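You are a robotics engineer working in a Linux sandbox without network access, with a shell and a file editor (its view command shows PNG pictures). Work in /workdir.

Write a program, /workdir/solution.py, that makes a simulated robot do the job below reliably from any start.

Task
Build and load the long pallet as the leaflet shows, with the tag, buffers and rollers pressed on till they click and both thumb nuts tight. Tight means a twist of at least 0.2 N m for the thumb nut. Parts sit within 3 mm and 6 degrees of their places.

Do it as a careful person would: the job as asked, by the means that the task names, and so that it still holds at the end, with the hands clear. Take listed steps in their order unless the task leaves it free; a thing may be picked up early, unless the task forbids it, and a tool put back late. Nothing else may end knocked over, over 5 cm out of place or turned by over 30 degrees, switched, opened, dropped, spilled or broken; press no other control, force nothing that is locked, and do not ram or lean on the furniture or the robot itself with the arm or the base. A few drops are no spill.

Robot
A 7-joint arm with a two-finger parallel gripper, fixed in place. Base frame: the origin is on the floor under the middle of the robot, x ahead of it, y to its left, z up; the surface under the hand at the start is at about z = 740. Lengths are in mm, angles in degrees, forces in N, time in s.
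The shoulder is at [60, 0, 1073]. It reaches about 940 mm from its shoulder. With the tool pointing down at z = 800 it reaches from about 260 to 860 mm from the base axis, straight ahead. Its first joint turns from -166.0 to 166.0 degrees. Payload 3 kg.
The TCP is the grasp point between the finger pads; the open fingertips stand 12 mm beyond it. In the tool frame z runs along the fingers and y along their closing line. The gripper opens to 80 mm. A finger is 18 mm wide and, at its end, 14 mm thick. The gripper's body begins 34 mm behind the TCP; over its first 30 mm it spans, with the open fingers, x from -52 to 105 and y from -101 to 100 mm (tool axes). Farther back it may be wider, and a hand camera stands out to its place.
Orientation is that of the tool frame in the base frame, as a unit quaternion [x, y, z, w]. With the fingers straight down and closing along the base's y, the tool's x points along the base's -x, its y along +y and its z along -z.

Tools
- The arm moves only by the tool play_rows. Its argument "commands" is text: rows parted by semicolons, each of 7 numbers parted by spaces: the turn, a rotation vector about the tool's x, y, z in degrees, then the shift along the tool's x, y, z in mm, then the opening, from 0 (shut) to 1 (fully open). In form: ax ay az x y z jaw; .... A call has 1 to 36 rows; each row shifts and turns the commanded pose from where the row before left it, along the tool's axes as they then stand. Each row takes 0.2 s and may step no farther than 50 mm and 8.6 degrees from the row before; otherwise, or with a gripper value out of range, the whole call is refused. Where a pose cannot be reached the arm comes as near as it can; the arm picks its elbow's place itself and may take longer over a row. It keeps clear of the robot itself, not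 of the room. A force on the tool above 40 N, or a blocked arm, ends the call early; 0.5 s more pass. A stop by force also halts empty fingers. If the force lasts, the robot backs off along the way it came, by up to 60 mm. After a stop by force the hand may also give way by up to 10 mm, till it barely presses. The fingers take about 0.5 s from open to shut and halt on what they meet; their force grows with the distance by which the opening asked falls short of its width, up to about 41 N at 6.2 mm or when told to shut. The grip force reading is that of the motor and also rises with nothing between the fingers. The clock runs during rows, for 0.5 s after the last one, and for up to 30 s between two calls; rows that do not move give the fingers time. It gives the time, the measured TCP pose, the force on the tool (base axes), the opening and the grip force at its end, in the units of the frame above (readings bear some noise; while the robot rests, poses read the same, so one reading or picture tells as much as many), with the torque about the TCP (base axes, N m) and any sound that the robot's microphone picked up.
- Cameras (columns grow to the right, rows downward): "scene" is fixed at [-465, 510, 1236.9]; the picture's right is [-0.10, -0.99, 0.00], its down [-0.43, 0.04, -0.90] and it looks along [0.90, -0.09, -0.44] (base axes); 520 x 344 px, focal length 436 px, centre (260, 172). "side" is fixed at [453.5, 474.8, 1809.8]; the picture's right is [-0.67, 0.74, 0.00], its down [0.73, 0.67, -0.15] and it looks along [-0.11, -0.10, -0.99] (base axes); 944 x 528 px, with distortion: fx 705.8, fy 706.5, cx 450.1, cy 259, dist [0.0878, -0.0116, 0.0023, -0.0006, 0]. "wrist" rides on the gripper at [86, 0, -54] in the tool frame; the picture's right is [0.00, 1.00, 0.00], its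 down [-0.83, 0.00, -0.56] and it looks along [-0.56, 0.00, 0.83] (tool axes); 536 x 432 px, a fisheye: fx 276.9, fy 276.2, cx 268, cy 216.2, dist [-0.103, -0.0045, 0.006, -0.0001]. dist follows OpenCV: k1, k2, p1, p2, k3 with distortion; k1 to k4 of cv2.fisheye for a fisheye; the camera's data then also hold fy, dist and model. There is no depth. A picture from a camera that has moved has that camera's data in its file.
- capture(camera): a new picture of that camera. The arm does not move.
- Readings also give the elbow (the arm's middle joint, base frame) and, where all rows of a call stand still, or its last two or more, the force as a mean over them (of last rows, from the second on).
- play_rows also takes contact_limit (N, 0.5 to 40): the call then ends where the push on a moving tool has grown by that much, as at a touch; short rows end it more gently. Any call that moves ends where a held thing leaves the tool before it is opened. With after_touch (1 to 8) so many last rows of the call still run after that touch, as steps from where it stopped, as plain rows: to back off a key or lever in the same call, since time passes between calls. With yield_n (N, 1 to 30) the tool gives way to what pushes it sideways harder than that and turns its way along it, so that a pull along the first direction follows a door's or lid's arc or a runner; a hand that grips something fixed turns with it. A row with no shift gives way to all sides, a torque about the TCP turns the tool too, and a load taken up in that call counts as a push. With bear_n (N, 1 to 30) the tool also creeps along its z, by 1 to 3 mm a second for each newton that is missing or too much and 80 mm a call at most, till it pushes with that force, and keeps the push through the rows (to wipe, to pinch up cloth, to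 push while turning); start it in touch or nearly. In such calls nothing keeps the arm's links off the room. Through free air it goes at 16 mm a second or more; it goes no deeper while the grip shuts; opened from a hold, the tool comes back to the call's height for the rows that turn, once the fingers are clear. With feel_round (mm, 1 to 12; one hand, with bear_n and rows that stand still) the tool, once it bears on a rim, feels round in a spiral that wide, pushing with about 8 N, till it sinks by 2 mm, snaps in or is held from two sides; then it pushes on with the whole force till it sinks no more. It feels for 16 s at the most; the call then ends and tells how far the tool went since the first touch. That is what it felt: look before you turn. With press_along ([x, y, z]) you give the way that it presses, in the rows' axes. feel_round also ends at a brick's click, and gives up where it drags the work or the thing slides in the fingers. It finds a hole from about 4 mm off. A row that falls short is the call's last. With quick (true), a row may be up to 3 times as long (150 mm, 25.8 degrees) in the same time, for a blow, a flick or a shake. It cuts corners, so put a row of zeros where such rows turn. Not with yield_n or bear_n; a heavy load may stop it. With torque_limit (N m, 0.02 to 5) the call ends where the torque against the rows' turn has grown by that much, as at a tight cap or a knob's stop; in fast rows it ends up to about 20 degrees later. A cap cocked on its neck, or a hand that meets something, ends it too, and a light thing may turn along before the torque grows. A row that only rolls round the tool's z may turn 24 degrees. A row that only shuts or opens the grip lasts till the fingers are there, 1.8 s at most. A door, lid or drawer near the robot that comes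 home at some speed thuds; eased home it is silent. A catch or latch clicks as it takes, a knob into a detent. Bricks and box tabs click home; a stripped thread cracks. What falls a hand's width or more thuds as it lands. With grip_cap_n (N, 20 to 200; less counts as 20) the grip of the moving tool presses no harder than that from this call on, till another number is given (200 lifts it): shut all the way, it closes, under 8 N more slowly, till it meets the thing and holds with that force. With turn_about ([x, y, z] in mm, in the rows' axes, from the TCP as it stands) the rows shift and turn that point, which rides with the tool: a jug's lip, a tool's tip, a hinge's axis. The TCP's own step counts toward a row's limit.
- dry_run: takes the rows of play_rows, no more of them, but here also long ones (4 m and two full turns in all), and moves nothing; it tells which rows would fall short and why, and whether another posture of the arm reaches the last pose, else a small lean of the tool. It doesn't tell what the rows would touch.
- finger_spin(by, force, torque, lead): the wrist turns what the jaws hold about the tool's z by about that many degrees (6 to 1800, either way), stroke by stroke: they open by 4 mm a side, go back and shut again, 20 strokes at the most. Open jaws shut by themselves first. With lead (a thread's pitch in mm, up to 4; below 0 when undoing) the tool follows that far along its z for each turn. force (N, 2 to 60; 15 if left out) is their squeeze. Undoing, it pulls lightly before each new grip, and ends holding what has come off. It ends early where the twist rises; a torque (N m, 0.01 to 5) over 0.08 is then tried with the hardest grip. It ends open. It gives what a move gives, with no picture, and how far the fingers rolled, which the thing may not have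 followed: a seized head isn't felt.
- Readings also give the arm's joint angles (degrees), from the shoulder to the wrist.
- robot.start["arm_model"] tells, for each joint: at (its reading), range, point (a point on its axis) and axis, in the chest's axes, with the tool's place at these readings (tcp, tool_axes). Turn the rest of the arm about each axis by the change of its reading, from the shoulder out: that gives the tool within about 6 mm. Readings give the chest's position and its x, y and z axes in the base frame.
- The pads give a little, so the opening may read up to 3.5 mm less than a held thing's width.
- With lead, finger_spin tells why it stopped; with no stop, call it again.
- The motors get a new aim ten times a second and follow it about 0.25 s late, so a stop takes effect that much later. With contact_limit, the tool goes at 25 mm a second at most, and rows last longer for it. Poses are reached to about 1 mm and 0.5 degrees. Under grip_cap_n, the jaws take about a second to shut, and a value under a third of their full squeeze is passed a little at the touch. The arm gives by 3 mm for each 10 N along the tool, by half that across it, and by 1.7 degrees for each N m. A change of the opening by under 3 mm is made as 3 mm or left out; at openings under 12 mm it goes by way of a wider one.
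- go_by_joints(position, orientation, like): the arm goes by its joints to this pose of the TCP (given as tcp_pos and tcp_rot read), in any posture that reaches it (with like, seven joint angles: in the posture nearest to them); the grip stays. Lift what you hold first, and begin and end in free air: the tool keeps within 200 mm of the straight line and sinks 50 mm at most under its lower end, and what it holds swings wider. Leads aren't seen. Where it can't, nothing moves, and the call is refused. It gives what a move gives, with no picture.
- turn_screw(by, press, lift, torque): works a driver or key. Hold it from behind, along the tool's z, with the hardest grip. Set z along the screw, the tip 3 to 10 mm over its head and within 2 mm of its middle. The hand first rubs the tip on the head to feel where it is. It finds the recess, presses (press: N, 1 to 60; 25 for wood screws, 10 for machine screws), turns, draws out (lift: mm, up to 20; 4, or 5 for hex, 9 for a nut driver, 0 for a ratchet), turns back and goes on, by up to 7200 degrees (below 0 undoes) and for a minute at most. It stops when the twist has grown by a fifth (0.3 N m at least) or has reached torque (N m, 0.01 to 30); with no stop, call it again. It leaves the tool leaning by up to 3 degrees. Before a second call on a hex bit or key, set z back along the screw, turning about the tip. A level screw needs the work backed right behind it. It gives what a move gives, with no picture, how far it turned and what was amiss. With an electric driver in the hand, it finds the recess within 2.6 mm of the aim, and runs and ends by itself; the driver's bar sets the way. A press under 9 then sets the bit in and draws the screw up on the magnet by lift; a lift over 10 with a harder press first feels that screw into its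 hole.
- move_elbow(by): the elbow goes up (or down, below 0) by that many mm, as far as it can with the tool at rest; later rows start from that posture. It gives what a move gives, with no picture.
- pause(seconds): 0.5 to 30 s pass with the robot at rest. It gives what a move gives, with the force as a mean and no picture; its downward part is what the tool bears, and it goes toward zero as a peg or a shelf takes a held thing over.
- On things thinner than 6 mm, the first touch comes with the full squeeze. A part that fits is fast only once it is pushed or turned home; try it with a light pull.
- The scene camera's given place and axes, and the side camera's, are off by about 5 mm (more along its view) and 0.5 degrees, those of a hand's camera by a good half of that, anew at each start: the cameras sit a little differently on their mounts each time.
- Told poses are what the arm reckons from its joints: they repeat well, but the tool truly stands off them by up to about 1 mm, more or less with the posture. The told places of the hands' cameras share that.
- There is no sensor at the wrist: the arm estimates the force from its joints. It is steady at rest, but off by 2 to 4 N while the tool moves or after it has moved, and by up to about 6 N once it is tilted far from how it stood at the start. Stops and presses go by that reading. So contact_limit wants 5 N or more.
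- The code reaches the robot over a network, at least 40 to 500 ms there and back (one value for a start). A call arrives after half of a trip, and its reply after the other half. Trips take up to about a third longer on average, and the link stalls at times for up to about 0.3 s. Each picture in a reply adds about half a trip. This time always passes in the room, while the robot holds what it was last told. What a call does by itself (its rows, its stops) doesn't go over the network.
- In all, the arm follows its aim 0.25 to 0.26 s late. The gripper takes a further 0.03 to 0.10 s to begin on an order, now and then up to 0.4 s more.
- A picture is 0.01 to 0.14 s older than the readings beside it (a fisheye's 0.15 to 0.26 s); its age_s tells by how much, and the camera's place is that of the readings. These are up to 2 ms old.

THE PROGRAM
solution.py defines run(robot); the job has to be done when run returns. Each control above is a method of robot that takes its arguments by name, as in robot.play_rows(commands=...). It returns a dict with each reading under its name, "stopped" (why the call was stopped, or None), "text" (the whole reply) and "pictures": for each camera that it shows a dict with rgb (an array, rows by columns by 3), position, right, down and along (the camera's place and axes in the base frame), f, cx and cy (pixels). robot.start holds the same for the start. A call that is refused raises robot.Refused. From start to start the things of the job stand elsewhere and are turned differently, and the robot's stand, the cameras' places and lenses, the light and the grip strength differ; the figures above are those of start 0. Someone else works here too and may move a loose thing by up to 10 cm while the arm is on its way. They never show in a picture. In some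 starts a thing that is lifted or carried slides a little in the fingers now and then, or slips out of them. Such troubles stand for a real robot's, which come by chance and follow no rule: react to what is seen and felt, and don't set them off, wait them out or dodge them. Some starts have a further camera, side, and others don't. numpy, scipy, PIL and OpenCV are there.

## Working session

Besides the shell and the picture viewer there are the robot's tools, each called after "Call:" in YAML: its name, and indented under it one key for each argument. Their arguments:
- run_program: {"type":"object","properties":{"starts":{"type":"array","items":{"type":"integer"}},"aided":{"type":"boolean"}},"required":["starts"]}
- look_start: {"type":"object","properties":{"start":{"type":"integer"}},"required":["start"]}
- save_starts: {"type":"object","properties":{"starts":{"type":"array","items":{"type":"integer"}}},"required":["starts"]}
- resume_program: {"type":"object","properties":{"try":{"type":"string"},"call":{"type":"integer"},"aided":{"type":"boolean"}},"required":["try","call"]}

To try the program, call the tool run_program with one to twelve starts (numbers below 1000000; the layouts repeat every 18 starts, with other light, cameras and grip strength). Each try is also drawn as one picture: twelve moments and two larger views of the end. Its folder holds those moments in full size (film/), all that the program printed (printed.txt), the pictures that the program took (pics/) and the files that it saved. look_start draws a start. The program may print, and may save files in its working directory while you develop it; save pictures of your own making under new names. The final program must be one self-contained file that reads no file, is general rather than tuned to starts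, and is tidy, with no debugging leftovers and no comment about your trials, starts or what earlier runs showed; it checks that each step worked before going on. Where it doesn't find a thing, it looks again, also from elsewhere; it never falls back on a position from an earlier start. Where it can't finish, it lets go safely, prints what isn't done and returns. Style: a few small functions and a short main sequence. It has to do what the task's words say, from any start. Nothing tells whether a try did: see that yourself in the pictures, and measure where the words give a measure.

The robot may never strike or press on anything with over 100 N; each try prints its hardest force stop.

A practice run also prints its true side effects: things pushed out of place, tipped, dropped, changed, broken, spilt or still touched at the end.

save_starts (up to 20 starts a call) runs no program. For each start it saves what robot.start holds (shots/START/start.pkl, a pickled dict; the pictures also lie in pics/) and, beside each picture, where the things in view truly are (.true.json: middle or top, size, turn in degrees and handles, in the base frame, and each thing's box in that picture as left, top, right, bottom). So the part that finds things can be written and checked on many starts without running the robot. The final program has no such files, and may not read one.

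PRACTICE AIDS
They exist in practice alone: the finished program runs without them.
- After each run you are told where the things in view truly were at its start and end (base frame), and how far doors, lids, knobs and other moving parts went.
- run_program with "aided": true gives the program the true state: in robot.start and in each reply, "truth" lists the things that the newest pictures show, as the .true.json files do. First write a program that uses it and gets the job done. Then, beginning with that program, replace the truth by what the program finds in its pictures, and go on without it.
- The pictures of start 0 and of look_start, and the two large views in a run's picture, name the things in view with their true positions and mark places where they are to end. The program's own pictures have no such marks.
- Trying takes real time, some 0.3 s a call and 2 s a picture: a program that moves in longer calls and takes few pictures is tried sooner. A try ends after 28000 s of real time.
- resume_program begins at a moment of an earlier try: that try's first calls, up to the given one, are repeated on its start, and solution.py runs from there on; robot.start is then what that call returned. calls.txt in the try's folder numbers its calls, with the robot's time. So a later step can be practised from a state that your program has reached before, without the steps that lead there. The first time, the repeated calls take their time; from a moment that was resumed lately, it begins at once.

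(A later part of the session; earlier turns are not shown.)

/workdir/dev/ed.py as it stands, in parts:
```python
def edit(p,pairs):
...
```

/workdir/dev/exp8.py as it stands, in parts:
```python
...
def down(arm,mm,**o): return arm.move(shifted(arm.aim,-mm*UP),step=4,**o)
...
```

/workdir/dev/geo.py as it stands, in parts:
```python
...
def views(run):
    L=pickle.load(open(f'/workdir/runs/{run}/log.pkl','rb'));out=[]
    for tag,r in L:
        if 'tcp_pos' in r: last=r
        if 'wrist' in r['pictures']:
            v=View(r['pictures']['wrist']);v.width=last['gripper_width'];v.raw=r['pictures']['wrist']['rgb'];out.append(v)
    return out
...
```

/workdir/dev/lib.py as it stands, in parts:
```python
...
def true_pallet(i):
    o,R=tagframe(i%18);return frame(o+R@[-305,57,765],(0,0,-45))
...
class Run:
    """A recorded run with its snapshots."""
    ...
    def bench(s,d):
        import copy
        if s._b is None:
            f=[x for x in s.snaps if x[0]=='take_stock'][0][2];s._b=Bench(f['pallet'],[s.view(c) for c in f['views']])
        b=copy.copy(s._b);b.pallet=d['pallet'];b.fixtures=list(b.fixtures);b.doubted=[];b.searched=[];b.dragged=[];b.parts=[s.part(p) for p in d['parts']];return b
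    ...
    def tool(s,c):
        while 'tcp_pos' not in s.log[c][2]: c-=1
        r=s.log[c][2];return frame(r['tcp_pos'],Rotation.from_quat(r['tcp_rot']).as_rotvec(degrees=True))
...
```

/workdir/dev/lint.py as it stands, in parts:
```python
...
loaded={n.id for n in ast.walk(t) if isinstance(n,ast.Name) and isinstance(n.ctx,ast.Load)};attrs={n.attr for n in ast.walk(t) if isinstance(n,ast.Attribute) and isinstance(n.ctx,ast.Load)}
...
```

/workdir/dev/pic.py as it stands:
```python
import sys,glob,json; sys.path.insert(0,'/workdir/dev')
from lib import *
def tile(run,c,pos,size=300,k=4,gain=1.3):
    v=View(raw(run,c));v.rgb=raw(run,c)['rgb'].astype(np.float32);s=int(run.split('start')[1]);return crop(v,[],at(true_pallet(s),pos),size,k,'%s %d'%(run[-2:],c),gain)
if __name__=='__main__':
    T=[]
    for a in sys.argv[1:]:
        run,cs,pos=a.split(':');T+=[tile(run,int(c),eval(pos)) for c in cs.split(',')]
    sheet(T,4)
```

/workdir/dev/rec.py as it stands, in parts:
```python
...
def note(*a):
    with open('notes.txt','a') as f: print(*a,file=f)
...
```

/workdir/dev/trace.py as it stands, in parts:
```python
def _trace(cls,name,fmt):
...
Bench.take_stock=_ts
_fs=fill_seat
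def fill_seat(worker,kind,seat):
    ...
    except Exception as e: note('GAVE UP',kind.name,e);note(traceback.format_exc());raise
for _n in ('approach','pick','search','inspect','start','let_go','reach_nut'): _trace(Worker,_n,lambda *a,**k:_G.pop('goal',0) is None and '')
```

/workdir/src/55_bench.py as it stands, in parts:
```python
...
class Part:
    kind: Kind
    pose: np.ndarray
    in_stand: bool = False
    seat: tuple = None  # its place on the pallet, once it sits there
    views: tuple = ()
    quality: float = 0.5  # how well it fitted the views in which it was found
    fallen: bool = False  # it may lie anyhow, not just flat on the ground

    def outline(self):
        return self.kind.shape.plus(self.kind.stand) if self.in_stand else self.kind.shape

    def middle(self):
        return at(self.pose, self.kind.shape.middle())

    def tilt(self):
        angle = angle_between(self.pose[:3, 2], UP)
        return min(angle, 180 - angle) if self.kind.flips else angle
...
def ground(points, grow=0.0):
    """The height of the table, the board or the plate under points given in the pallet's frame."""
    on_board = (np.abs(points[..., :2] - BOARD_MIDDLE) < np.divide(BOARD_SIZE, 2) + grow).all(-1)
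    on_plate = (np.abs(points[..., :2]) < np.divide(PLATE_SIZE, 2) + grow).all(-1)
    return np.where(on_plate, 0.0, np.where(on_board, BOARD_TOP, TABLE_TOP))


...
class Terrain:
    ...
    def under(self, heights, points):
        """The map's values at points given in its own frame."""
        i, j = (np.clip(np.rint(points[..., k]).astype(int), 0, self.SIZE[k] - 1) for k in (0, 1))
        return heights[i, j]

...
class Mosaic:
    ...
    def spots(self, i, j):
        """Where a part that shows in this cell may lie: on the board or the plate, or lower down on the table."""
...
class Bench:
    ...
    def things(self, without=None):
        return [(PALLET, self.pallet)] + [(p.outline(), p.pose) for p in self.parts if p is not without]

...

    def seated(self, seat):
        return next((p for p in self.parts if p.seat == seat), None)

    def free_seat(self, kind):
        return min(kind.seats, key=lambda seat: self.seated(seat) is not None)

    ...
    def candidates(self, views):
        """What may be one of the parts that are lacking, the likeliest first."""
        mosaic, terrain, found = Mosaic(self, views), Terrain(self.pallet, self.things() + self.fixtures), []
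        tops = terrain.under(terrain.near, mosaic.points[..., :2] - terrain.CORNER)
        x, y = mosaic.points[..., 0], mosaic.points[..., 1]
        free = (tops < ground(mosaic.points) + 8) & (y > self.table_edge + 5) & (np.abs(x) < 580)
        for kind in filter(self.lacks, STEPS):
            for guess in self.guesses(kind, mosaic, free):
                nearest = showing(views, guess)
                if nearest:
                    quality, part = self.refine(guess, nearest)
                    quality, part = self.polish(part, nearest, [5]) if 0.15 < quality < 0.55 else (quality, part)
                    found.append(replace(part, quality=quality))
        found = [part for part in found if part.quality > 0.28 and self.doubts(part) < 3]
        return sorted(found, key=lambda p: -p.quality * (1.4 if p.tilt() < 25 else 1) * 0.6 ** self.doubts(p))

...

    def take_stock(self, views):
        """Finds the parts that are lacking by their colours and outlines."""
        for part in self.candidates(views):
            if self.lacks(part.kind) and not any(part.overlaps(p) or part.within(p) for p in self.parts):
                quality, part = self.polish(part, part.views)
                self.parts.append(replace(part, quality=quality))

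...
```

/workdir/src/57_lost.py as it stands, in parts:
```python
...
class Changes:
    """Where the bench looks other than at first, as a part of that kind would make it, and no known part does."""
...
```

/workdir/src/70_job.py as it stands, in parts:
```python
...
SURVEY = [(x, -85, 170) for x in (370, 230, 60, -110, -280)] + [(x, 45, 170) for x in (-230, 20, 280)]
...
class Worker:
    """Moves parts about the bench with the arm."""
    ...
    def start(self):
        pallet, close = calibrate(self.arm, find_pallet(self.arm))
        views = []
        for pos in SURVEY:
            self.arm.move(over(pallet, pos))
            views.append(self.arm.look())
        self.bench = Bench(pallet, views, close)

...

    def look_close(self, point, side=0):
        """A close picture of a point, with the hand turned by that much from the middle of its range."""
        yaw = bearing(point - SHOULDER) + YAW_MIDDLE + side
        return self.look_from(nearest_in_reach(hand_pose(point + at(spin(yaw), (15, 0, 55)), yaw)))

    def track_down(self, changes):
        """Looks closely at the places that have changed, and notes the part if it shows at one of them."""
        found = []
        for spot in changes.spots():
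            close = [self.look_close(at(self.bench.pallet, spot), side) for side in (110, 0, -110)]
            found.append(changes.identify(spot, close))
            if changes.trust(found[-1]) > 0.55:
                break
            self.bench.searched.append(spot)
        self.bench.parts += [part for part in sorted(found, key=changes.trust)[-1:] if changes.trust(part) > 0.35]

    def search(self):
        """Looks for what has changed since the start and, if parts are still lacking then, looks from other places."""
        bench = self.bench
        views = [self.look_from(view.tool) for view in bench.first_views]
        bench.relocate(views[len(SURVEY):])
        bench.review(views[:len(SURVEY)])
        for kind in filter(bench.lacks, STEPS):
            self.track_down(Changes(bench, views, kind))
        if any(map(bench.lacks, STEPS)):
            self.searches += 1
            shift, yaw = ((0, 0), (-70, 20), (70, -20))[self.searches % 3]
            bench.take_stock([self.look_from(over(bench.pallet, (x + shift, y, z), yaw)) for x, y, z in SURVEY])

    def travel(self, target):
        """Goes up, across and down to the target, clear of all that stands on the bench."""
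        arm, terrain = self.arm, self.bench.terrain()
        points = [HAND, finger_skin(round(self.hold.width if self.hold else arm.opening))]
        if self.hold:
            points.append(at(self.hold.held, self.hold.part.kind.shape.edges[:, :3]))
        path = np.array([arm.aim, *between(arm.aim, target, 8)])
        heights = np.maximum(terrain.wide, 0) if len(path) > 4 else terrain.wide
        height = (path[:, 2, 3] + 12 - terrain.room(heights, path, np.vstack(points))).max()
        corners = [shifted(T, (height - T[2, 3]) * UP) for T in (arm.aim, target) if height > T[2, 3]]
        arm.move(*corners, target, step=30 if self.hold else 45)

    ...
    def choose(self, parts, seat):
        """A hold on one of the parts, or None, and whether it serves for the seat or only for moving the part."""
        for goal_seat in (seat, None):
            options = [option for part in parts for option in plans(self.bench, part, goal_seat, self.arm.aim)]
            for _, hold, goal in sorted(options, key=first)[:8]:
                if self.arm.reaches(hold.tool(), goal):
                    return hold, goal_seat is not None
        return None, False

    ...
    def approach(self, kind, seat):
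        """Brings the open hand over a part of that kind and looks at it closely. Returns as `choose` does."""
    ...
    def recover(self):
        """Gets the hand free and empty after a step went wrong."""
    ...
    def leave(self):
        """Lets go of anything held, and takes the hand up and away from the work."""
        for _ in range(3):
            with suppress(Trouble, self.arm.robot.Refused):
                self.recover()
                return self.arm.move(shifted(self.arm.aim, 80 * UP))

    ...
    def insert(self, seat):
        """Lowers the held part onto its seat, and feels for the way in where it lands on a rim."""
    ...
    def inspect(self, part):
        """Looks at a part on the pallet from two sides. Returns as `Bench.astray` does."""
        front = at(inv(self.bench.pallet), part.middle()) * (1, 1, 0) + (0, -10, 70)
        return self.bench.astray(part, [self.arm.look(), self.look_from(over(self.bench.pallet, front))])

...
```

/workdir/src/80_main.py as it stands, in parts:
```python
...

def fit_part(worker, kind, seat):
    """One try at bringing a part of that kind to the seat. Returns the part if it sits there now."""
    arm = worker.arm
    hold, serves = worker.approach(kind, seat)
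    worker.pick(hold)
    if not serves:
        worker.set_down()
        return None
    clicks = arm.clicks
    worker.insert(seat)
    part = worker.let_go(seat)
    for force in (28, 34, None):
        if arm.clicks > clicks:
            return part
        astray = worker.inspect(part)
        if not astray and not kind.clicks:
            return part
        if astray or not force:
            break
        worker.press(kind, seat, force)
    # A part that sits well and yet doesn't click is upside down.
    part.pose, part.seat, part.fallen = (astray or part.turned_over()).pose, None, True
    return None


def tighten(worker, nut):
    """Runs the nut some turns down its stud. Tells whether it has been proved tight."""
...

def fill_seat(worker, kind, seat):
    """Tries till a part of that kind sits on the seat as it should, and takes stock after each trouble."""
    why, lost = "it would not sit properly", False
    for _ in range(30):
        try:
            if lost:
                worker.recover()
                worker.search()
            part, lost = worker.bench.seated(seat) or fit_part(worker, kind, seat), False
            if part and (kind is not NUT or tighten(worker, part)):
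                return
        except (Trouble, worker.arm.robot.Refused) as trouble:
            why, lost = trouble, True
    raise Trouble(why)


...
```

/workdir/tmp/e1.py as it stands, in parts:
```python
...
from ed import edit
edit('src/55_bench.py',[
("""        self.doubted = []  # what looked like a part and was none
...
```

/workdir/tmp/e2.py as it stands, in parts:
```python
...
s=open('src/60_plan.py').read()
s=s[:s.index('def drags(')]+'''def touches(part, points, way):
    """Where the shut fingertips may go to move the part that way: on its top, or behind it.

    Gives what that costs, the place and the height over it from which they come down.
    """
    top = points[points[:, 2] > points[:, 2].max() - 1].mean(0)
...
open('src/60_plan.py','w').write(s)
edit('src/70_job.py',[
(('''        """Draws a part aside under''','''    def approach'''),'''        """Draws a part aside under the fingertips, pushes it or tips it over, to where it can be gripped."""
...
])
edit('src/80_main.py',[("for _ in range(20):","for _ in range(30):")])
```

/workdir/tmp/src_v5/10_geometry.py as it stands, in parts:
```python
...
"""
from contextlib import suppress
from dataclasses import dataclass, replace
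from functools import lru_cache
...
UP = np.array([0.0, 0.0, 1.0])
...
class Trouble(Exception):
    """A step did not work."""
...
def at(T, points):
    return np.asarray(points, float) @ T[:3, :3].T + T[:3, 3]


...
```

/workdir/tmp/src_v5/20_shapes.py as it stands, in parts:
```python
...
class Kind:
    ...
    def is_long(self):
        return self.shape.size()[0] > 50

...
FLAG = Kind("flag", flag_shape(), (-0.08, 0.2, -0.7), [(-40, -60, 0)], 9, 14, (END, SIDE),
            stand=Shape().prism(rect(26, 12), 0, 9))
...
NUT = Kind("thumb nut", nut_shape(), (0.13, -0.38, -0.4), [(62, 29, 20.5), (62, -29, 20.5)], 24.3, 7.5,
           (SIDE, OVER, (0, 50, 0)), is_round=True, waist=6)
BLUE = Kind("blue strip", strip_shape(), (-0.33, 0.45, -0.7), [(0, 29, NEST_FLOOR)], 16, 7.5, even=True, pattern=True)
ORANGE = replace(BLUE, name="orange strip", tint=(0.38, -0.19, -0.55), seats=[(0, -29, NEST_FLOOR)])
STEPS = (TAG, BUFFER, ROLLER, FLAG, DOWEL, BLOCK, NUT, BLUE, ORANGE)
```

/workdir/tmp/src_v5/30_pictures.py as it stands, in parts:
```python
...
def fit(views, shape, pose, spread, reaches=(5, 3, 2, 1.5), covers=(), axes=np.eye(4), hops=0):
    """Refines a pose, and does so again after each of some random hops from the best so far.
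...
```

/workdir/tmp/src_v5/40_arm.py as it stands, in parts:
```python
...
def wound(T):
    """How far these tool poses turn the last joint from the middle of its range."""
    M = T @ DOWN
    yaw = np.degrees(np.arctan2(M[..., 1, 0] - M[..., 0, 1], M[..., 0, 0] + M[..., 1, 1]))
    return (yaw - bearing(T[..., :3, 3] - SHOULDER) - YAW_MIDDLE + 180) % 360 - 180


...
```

```bash
cd /workdir; cat > tmp/r1.py <<'E'
import sys; sys.path.insert(0,'/workdir/dev')
from lib import *
R=Run('022_start118');P=true_pallet(118)
for c in [485,486,*range(503,528,2),539,541]:
    n,kw,r=R.log[c]
    t=[(x['name'][:5],*at(inv(P),x['centre']).round().astype(int).tolist(),x['tilt']) for x in r.get('truth') or [] if ('dowel' in x['name'] or 'block' in x['name']) and abs(at(inv(P),x['centre'])[0])<150]
    print(c,n[:4],at(inv(P),R.tool(c)[:3,3]).round(0),'wound %.0f'%wound(R.tool(c)),r.get('force'),r.get('stopped'),r.get('heard'),t)
E
python3 tmp/r1.py; python3 dev/pic.py "022_start118:512,514,516,518,520,522,540,578:(-50,0,15)"
```

```text
485 play [ 0. 28. 54.] wound 30 [0.6, 0.0, -0.4] None None [('dowel', -62, 30, 8, 1), ('dowel', -62, -28, 8, 0), ('nest ', -25, 24, 26, 13)]
486 play [ 1. 29. 88.] wound 30 [1.0, -1.9, -1.1] None None [('dowel', -62, 30, 8, 1), ('dowel', -62, -28, 8, 0), ('nest ', -25, 24, 26, 13)]
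503 play [ 1. -1. 80.] wound -140 [1.3, 0.1, 0.1] None None [('dowel', -62, 30, 8, 1), ('dowel', -62, -28, 8, 0), ('nest ', -25, 24, 26, 13)]
505 play [-33.  -7.  85.] wound -73 [2.1, 0.8, 1.1] None None [('dowel', -62, 30, 8, 1), ('dowel', -62, -28, 8, 0), ('nest ', -25, 24, 26, 13)]
507 play [ 2. -7. 76.] wound -60 [-0.2, -0.5, -0.3] None None [('dowel', -62, 30, 8, 1), ('dowel', -62, -28, 8, 0), ('nest ', -25, 24, 26, 13)]
509 play [36. -7. 85.] wound -48 [0.3, -1.6, 0.0] None None [('dowel', -62, 30, 8, 1), ('dowel', -62, -28, 8, 0), ('nest ', -25, 24, 26, 13)]
511 play [ 2. -2. 80.] wound 30 [1.4, -0.6, 0.3] None None [('dowel', -62, 30, 8, 1), ('dowel', -62, -28, 8, 0), ('nest ', -25, 24, 26, 13)]
513 play [  3. -56.  80.] wound 99 [0.8, 0.3, -0.9] None None [('dowel', -62, 30, 8, 1), ('dowel', -62, -28, 8, 0), ('nest ', -25, 24, 26, 13)]
515 play [-11.  10.  64.] wound 109 [-0.7, 0.8, 0.5] None None [('dowel', -62, 30, 8, 1), ('dowel', -62, -28, 8, 0), ('nest ', -25, 24, 26, 13)]
517 play [-21.  32.  64.] wound -1 [1.5, -0.3, 0.1] None None [('dowel', -62, 30, 8, 1), ('dowel', -62, -28, 8, 0), ('nest ', -25, 24, 26, 13)]
519 play [ 3. 34. 64.] wound -109 [0.7, -1.0, 0.2] None None [('dowel', -62, 30, 8, 1), ('dowel', -62, -28, 8, 0), ('nest ', -25, 24, 26, 13)]
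521 play [-205.  -54.   47.] wound 110 [0.2, -1.3, 0.4] None None [('dowel', -62, 30, 8, 0), ('dowel', -40, -39, 5, 90), ('nest ', -34, 7, 9, 0)]
523 play [-221.  -36.   47.] wound -1 [1.0, 0.0, -1.1] None None [('dowel', -62, 30, 8, 0), ('dowel', -40, -39, 5, 90), ('nest ', -34, 7, 9, 0)]
525 play [-198.  -27.   47.] wound -109 [0.6, -0.4, -0.3] None None [('dowel', -62, 30, 8, 0), ('dowel', -40, -39, 5, 90), ('nest ', -34, 7, 9, 0)]
527 play [ 197. -116.   48.] wound 109 [0.4, 0.8, 0.2] None None [('dowel', -62, 30, 8, 0), ('dowel', -40, -39, 5, 90), ('nest ', -34, 7, 9, 0)]
539 dry_ [119.  20.  64.] wound -109 None None None [('dowel', -62, 30, 8, 0), ('dowel', -40, -39, 5, 90), ('nest ', -34, 7, 9, 0)]
541 capt [-23.  23.  64.] wound 30 None None None [('dowel', -62, 30, 8, 0), ('dowel', -40, -39, 5, 90), ('nest ', -34, 7, 9, 0)]Traceback (most recent call last):
  File "/workdir/dev/pic.py", line 8, in <module>
    run,cs,pos=a.split(':');T+=[tile(run,int(c),eval(pos)) for c in cs.split(',')]
                                ~~~~^^^^^^^^^^^^^^^^^^^^^^
  File "/workdir/dev/pic.py", line 4, in tile
    v=View(raw(run,c));v.rgb=raw(run,c)['rgb'].astype(np.float32);s=int(run.split('start')[1]);return crop(v,[],at(true_pallet(s),pos),size,k,'%s %d'%(run[-2:],c),gain)
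           ~~~^^^^^^^
  File "/workdir/dev/lib.py", line 48, in raw
    f=_PICS[run][c];p=json.load(open(f[:-3]+'json'));p['rgb']=cv2.imread(f)[:,:,::-1];return p
      ~~~~~~~~~~^^^
KeyError: 540
```

View /workdir/tmp/a.png

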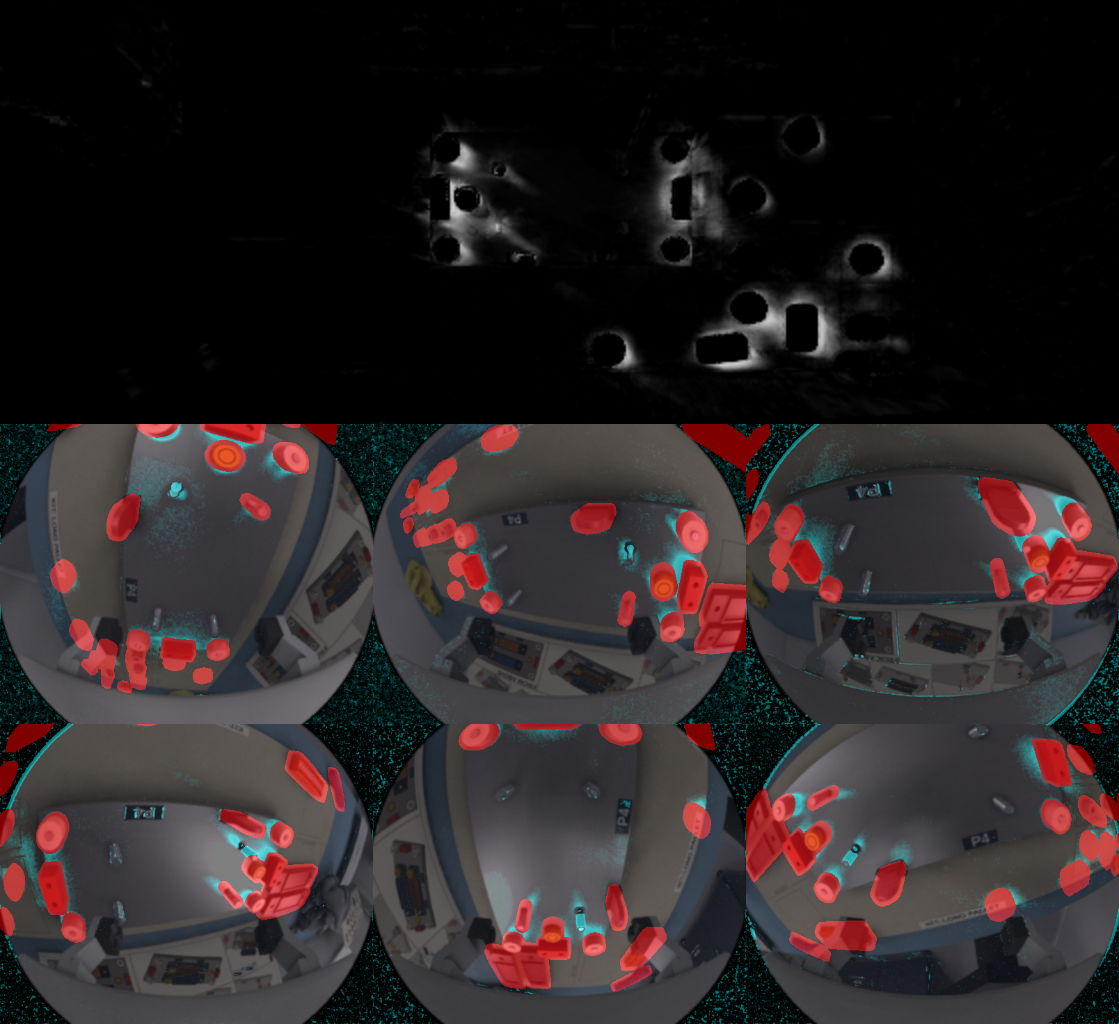

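```bash
cd /workdir; cat > tmp/e5.py <<'E'
import sys; sys.path.insert(0,'/workdir/dev')
from ed import edit
edit('src/10_geometry.py',[("from contextlib import suppress\n","from collections import Counter\nfrom contextlib import suppress\n")])
edit('src/55_bench.py',[
("""not just flat on the ground
""","""not just flat on the ground
    tight: bool = False
"""),
("""    def seated(self, seat):""","""    def lacking(self):
        return list(filter(self.lacks, STEPS))

    def seated(self, seat):"""),
("for kind in filter(self.lacks, STEPS):","for kind in self.lacking():"),
("""    def take_stock(self, views):""",'''    def review_seats(self, views):
        """Forgets the flag and the dowels if they have been knocked out, as far as nothing covers their seats."""
        for part in [p for p in self.parts if p.seat and p.kind.stand]:
            terrain, covers = self.terrain(without=part), self.things(without=part)
            _, quality = fit(views, part.kind.shape, part.pose, (0.5, 0.5, 0.7, 1, 1, 0.5), (3, 2, 1.5), covers)
            if 0 < quality < 0.25 and terrain.under(terrain.wide, part.seat[:2] - terrain.CORNER) < 10:
                self.parts.remove(part)

    def take_stock(self, views):'''),
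])
edit('src/70_job.py',[
('''    def look_close(self, point, side=0):''','''    def look_close(self, point, side=0, height=55):'''),
("(15, 0, 55))","(15, 0, height))"),
("""        found = []
        for spot in changes.spots():
            close = [self.look_close(at(self.bench.pallet, spot), side) for side in (110, 0, -110)]
""","""        found, height = [], 70 if changes.kind.is_long() else 55
        for spot in changes.spots():
            close = [self.look_close(at(self.bench.pallet, spot), side, height) for side in (110, 0, -110)]
"""),
("""        for kind in filter(bench.lacks, STEPS):
            self.track_down(Changes(bench, views, kind))
        if any(map(bench.lacks, STEPS)):
""","""        for kind in bench.lacking():
            self.track_down(Changes(bench, views, kind))
        if not bench.lacking():
            bench.review_seats(views[len(SURVEY):])
        else:
"""),
('''clear of all that stands on the bench."""''','''clear of all that is on the bench, and higher while a part is lost."""'''),
("""        height = (path[:, 2, 3] + 12 - terrain""","""        margin = 45 if self.bench.lacking() and not self.hold else 12
        height = (path[:, 2, 3] + margin - terrain"""),
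("""        for goal_seat in (seat, None):
""","""        for goal_seat in dict.fromkeys((seat, None)):
"""),
])
edit('src/80_main.py',[
("""    arm = worker.arm
    hold, serves = worker.approach(kind, seat)
""","""    arm, in_the_way = worker.arm, [p for p in worker.bench.parts if p.fallen and p.kind is not kind]
    hold, serves = worker.approach(in_the_way[0].kind, None) if in_the_way else worker.approach(kind, seat)
"""),
(("def fill_seat(",None),'''def to_do(worker):
    """The kinds and seats that are still to be done, in the leaflet's order."""
    done = [p.seat for p in worker.bench.parts if p.kind is not NUT or p.tight] if worker.bench else []
    return [(kind, seat) for kind in STEPS for seat in kind.seats if seat not in done]


def attempt(worker, kind, seat):
    part = worker.bench.seated(seat) or fit_part(worker, kind, seat)
    if part and kind is NUT:
        part.tight = tighten(worker, part)


def knocked_off(worker):
    """Looks once more at the parts that nothing holds down. Tells whether any has to be fitted again."""
    for part in [p for p in worker.bench.parts if p.kind in (FLAG, BLUE, ORANGE) and worker.inspect(p)]:
        worker.bench.parts.remove(part)
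    return bool(to_do(worker))


def build(worker):
    """Works on the first step that isn't done till none is left, and takes stock after each trouble."""
    tries, trouble = Counter(), None
    while to_do(worker) or knocked_off(worker):
        tries.update(to_do(worker)[:1])
        if max(tries.values()) > MOST_TRIES:
            raise Trouble(trouble or "the part would not sit properly")
        try:
            if trouble:
                worker.recover()
                worker.search()
            trouble = None
            attempt(worker, *to_do(worker)[0])
        except (Trouble, worker.arm.robot.Refused) as error:
            trouble = error


def run(robot):
    worker = Worker(robot)
    try:
        worker.start()
        build(worker)
    except Exception as error:
        print(f"Stopped: {error}.")
    worker.leave()
    left = ", ".join(kind.name for kind, _ in to_do(worker))
    print(f"Not done: {left}." if left else "The pallet is built and loaded.")
'''),
("""the job

def fit_part""","""the job

MOST_TRIES = 30  # at one step


def fit_part"""),
])
edit('dev/trace.py',[
(("_fs=fill_seat","for _n in ("),'''_at=attempt
def attempt(worker,kind,seat):
    try: _at(worker,kind,seat)
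    except Trouble: raise
    except Exception as e: note('GAVE UP',kind.name,e);note(traceback.format_exc());raise
    if (kind,seat) not in to_do(worker): note('DONE',kind.name)
_trace(Bench,'review_seats',lambda s,r,pre,v:'TROUBLE in seats KNOCKED OUT %s'%[k.name for k in s.lacking()] if s.lacking() else '')
''')])
E
python3 tmp/e5.py; ./build.sh; python3 dev/lint.py; cat dev/full.py
```

```text
undefined set()
unused {'run'}
attrs? set()
long [1502]
run=snapped(recorded(run))
```

```bash
cd /workdir; cat > tmp/e6.py <<'E'
import sys; sys.path.insert(0,'/workdir/dev')
from ed import edit
edit('src/70_job.py',[("dict.fromkeys((seat, None))","(seat, None)"),
('''"""Goes up, across and down to the target, clear of all that is on the bench, and higher while a part is lost."""''',
 '''"""Goes up, across and down to the target, clear of all on the bench, and higher while a part is lost."""''')])
edit('src/80_main.py',[("""    arm, in_the_way = worker.arm, [p for p in worker.bench.parts if p.fallen and p.kind is not kind]
""","""    arm, in_the_way = worker.arm, [p for p in worker.bench.strays() if p.kind is not kind]
""")])
edit('src/55_bench.py',[("""    def free_seat(self, kind):""",'''    def strays(self):
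        """The parts that have fallen on the plate."""
        return [p for p in self.parts if p.fallen and ground(at(inv(self.pallet), p.middle())) == 0]

    def free_seat(self, kind):''')])
E
python3 tmp/e6.py; ./build.sh; python3 dev/lint.py; for s in 115 113 116; do dev/st.sh 022_start$s 0 1400 | sed 's/[0-9]* IDENT [a-z ]*\[[^]]*\] tilt [0-9]* trust 0.[0-2][0-9] | //g' | cut -c1-1900; done
```

```text
undefined set()
unused {'run'}
attrs? set()
long []
42 DROP tag 17 of 20 | 77 IDENT tag [-94 48 10] tilt 86 trust 0.54 | 112 SET DOWN [-180 -75 -7] | 119 !approach the arm did not get through (it fell short) | 156 IDENT tag [-164 -74 -7] tilt 91 trust 0.60 | 171 SET DOWN [-180 -89 -6] | 191  it can't be fitted as it is held | 197 SET DOWN [-180 -89 -7] |  +tag 260 DROP buffer 16 of 19 | 295 IDENT buffer [-121 -0 9] tilt 2 trust 0.66 | 311  it keeps shifting in the fingers | 317 SET DOWN [-180 -88 0] | 351 IDENT buffer [-206 -87 -8] tilt 0 trust 0.72 |  +buffer  +buffer  +roller  +roller 442 DROP roller 11 of 19 | 477 IDENT roller [19 -0 7] tilt 0 trust 0.70 |  +roller  +roller  +flag  +dowel  +dowel  +block  +block 631  the part slipped out of the fingers | 666 IDENT nut [247 42 -9] tilt 0 trust 0.76 |  +nut 699  the part slipped out of the fingers | 734 IDENT nut [103 -26 8] tilt 179 trust 0.63 | 734 NOWAY nut [103 -26 8] | 736 NOWAY nut [103 -26 8] | 739 DRAG by [-36 0 0] | 739 !noroom | 776 IDENT nut [87 -41 7] tilt 179 trust 0.64 | 782 NOWAY nut [87 -41 7] | 801 SET DOWN [100 -120 -3] |  +nut 837 DROP blue strip 13 of 19 | 872 IDENT blue strip [-71 -12 26] tilt 29 trust 0.74 | 872 NOWAY blue strip [-71 -12 26] | 874 NOWAY blue strip [-71 -12 26] | 877 !noroom | 912 IDENT blue strip [-76 -18 24] tilt 30 trust 0.74 | 912 NOWAY blue strip [-76 -18 24] | 914 NOWAY blue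 strip [-76 -18 24] | 917 !noroom | 952 IDENT blue strip [-67 -21 27] tilt 40 trust 0.71 | 952 NOWAY blue strip [-67 -21 27] | 954 NOWAY blue strip [-67 -21 27] | 957 !noroom | 992 IDENT blue strip [-71 -16 24] tilt 29 trust 0.77 | 992 NOWAY blue strip [-71 -16 24] | 994 NOWAY blue strip [-71 -16 24] | 997 !noroom | 1034 IDENT blue strip [-93 -27 24] tilt 35 trust 0.71 | 1034 NOWAY blue strip [-93 -27 24] | 1036 NOWAY blue strip [-94 -27 24] | 1039 !noroom | 1074 IDENT blue strip [-116 -33 22] tilt 21 trust 0.73 | 1090 SET DOWN [-220 -27 -9] |  +blue stri
 +tag  +buffer  +buffer  +roller  +roller  +roller  +roller 186 DROP flag 16 of 18 | 221 IDENT flag [-37 -41 8] tilt 106 trust 0.56 | 233 SET DOWN [-19 -119 -14] | 251  the arm did not get through (it fell short) | 257 !set_down the arm did not get through (it fell short) | 299 IDENT flag [-20 -88 -13] tilt 84 trust 0.47 | 305 IDENT flag [-105 -7 14] tilt 89 trust 0.37 | 331  it can't be fitted as it is held | 337 SET DOWN [-38 -104 -13] |  +flag  +dowel  +dowel 437 SET DOWN [-240 15 -9] | 448 DROP block 4 of 13 |  +block 558 SET DOWN [-240 14 -8] |  +block  +nut 611 DROP nut 17 of 19 | 646 IDENT nut [101 -30 8] tilt 179 trust 0.63 | 646 NOWAY nut [101 -30 8] | 648 NOWAY nut [101 -30 8] | 651 DRAG by [18 31 0] | 651 !noroom | 688 IDENT nut [95 -9 8] tilt 179 trust 0.69 | 709 SET DOWN [158 -105 -4] | 721 SET DOWN [160 -104 -7] |  +nut  +blue strip  +orange strip  
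46 DROP tag 17 of 20 | 81 IDENT tag [-37 -14 10] tilt 91 trust 0.61 | 96 SET DOWN [-40 -120 -5] |  +tag  +buffer  +buffer  +roller  +roller  +roller 228 DROP roller 6 of 13 | 263 IDENT roller [7 37 7] tilt 0 trust 0.69 |  +roller 291 DROP flag 26 of 28 | 332 IDENT flag [-108 4 10] tilt 89 trust 0.41 | 338 IDENT flag [-39 -59 19] tilt 1 trust 0.60 |  +flag  +dowel  +dowel 409 DROP block 10 of 13 | 444 IDENT block [-61 12 26] tilt 27 trust 0.56 | 444 NOWAY block [-61 12 26] | 446 NOWAY block [-61 12 26] | 449 !noroom | 488 IDENT block [-55 7 18] tilt 7 trust 0.53 |  +block  +block 555 DROP nut 10 of 14 | 590 IDENT nut [102 17 13] tilt 89 trust 0.80 | 601 !pick the fingers did not close on it | 636 IDENT nut [102 16 10] tilt 7 trust 0.35 | 667 !pick the fingers did not close on it | 702 IDENT nut [92 37 13] tilt 89 trust 0.69 | 717 SET DOWN [180 30 -4] |  +nut 751 SET DOWN [259 29 -6] | 760 DROP nut 8 of 13 | 795 IDENT nut [88 -32 8] tilt 179 trust 0.66 | 813 SET DOWN [200 -105 -2] |  +nut  +blue strip  +orange strip  
```

```bash
cd /workdir; ls; wc -l src/*.py solution.py; cat build.sh; cat src/80_main.py
```

```text
__pycache__
build.sh
dev
pics
runs
shots
solution.py
src
start0
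tmp
   176 src/10_geometry.py
   142 src/20_shapes.py
   111 src/30_pictures.py
   169 src/40_arm.py
    89 src/50_find.py
   407 src/55_bench.py
   116 src/57_lost.py
   226 src/60_plan.py
   291 src/70_job.py
    97 src/80_main.py
  1824 solution.py
  3648 total
#!/bin/bash
cd /workdir
cat src/*.py > solution.py
if [ -n "$1" ]; then cat dev/rec.py "$@" >> solution.py; fi
python3 -m py_compile solution.py


# ---------------------------------------------------------------- the job

MOST_TRIES = 30  # at one step


def fit_part(worker, kind, seat):
    """One try at bringing a part of that kind to the seat. Returns the part if it sits there now."""
    arm, in_the_way = worker.arm, [p for p in worker.bench.strays() if p.kind is not kind]
    hold, serves = worker.approach(in_the_way[0].kind, None) if in_the_way else worker.approach(kind, seat)
    worker.pick(hold)
    if not serves:
        worker.set_down()
        return None
    clicks = arm.clicks
    worker.insert(seat)
    part = worker.let_go(seat)
    for force in (28, 34, None):
        if arm.clicks > clicks:
            return part
        astray = worker.inspect(part)
        if not astray and not kind.clicks:
            return part
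        if astray or not force:
            break
        worker.press(kind, seat, force)
    # A part that sits well and yet doesn't click is upside down.
    part.pose, part.seat, part.fallen = (astray or part.turned_over()).pose, None, True
    return None


def tighten(worker, nut):
    """Runs the nut some turns down its stud. Tells whether it has been proved tight."""
    stud, height = nut.seat[:2], at(inv(worker.bench.pallet), nut.pose[:3, 3])[2]
    worker.reach_nut(stud, max(height, NEST_FLOOR + 2))
    rolled, resisted = worker.arm.screw(1440)
    if worker.arm.width < NUT.shape.size()[0]:
        worker.bench.parts.remove(nut)
        raise Trouble("it was not on its stud")
    height -= rolled / 360 * THREAD_PITCH
    tight = (resisted or height <= NEST_FLOOR) and worker.wring()
    worker.rise()
    nut.pose = worker.bench.pallet @ frame((*stud, NEST_FLOOR if tight else max(height, NEST_FLOOR)))
    if tight and worker.inspect(nut):
        nut.pose, tight = worker.bench.pallet @ frame((*stud, max(height, NEST_FLOOR))), False
        worker.reach_nut(stud, max(height, NEST_FLOOR + 2))
        worker.arm.screw(-360)
    return tight


def to_do(worker):
    """The kinds and seats that are still to be done, in the leaflet's order."""
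    done = [p.seat for p in worker.bench.parts if p.kind is not NUT or p.tight] if worker.bench else []
    return [(kind, seat) for kind in STEPS for seat in kind.seats if seat not in done]


def attempt(worker, kind, seat):
    part = worker.bench.seated(seat) or fit_part(worker, kind, seat)
    if part and kind is NUT:
        part.tight = tighten(worker, part)


def knocked_off(worker):
    """Looks once more at the parts that nothing holds down. Tells whether any has to be fitted again."""
    for part in [p for p in worker.bench.parts if p.kind in (FLAG, BLUE, ORANGE) and worker.inspect(p)]:
        worker.bench.parts.remove(part)
    return bool(to_do(worker))


def build(worker):
    """Works on the first step that isn't done till none is left, and takes stock after each trouble."""
    tries, trouble = Counter(), None
    while to_do(worker) or knocked_off(worker):
        tries.update(to_do(worker)[:1])
        if max(tries.values()) > MOST_TRIES:
            raise Trouble(trouble or "the part would not sit properly")
        try:
            if trouble:
                worker.recover()
                worker.search()
            trouble = None
            attempt(worker, *to_do(worker)[0])
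        except (Trouble, worker.arm.robot.Refused) as error:
            trouble = error


def run(robot):
    worker = Worker(robot)
    try:
        worker.start()
        build(worker)
    except Exception as error:
        print(f"Stopped: {error}.")
    worker.leave()
    left = ", ".join(kind.name for kind, _ in to_do(worker))
    print(f"Not done: {left}." if left else "The pallet is built and loaded.")
```

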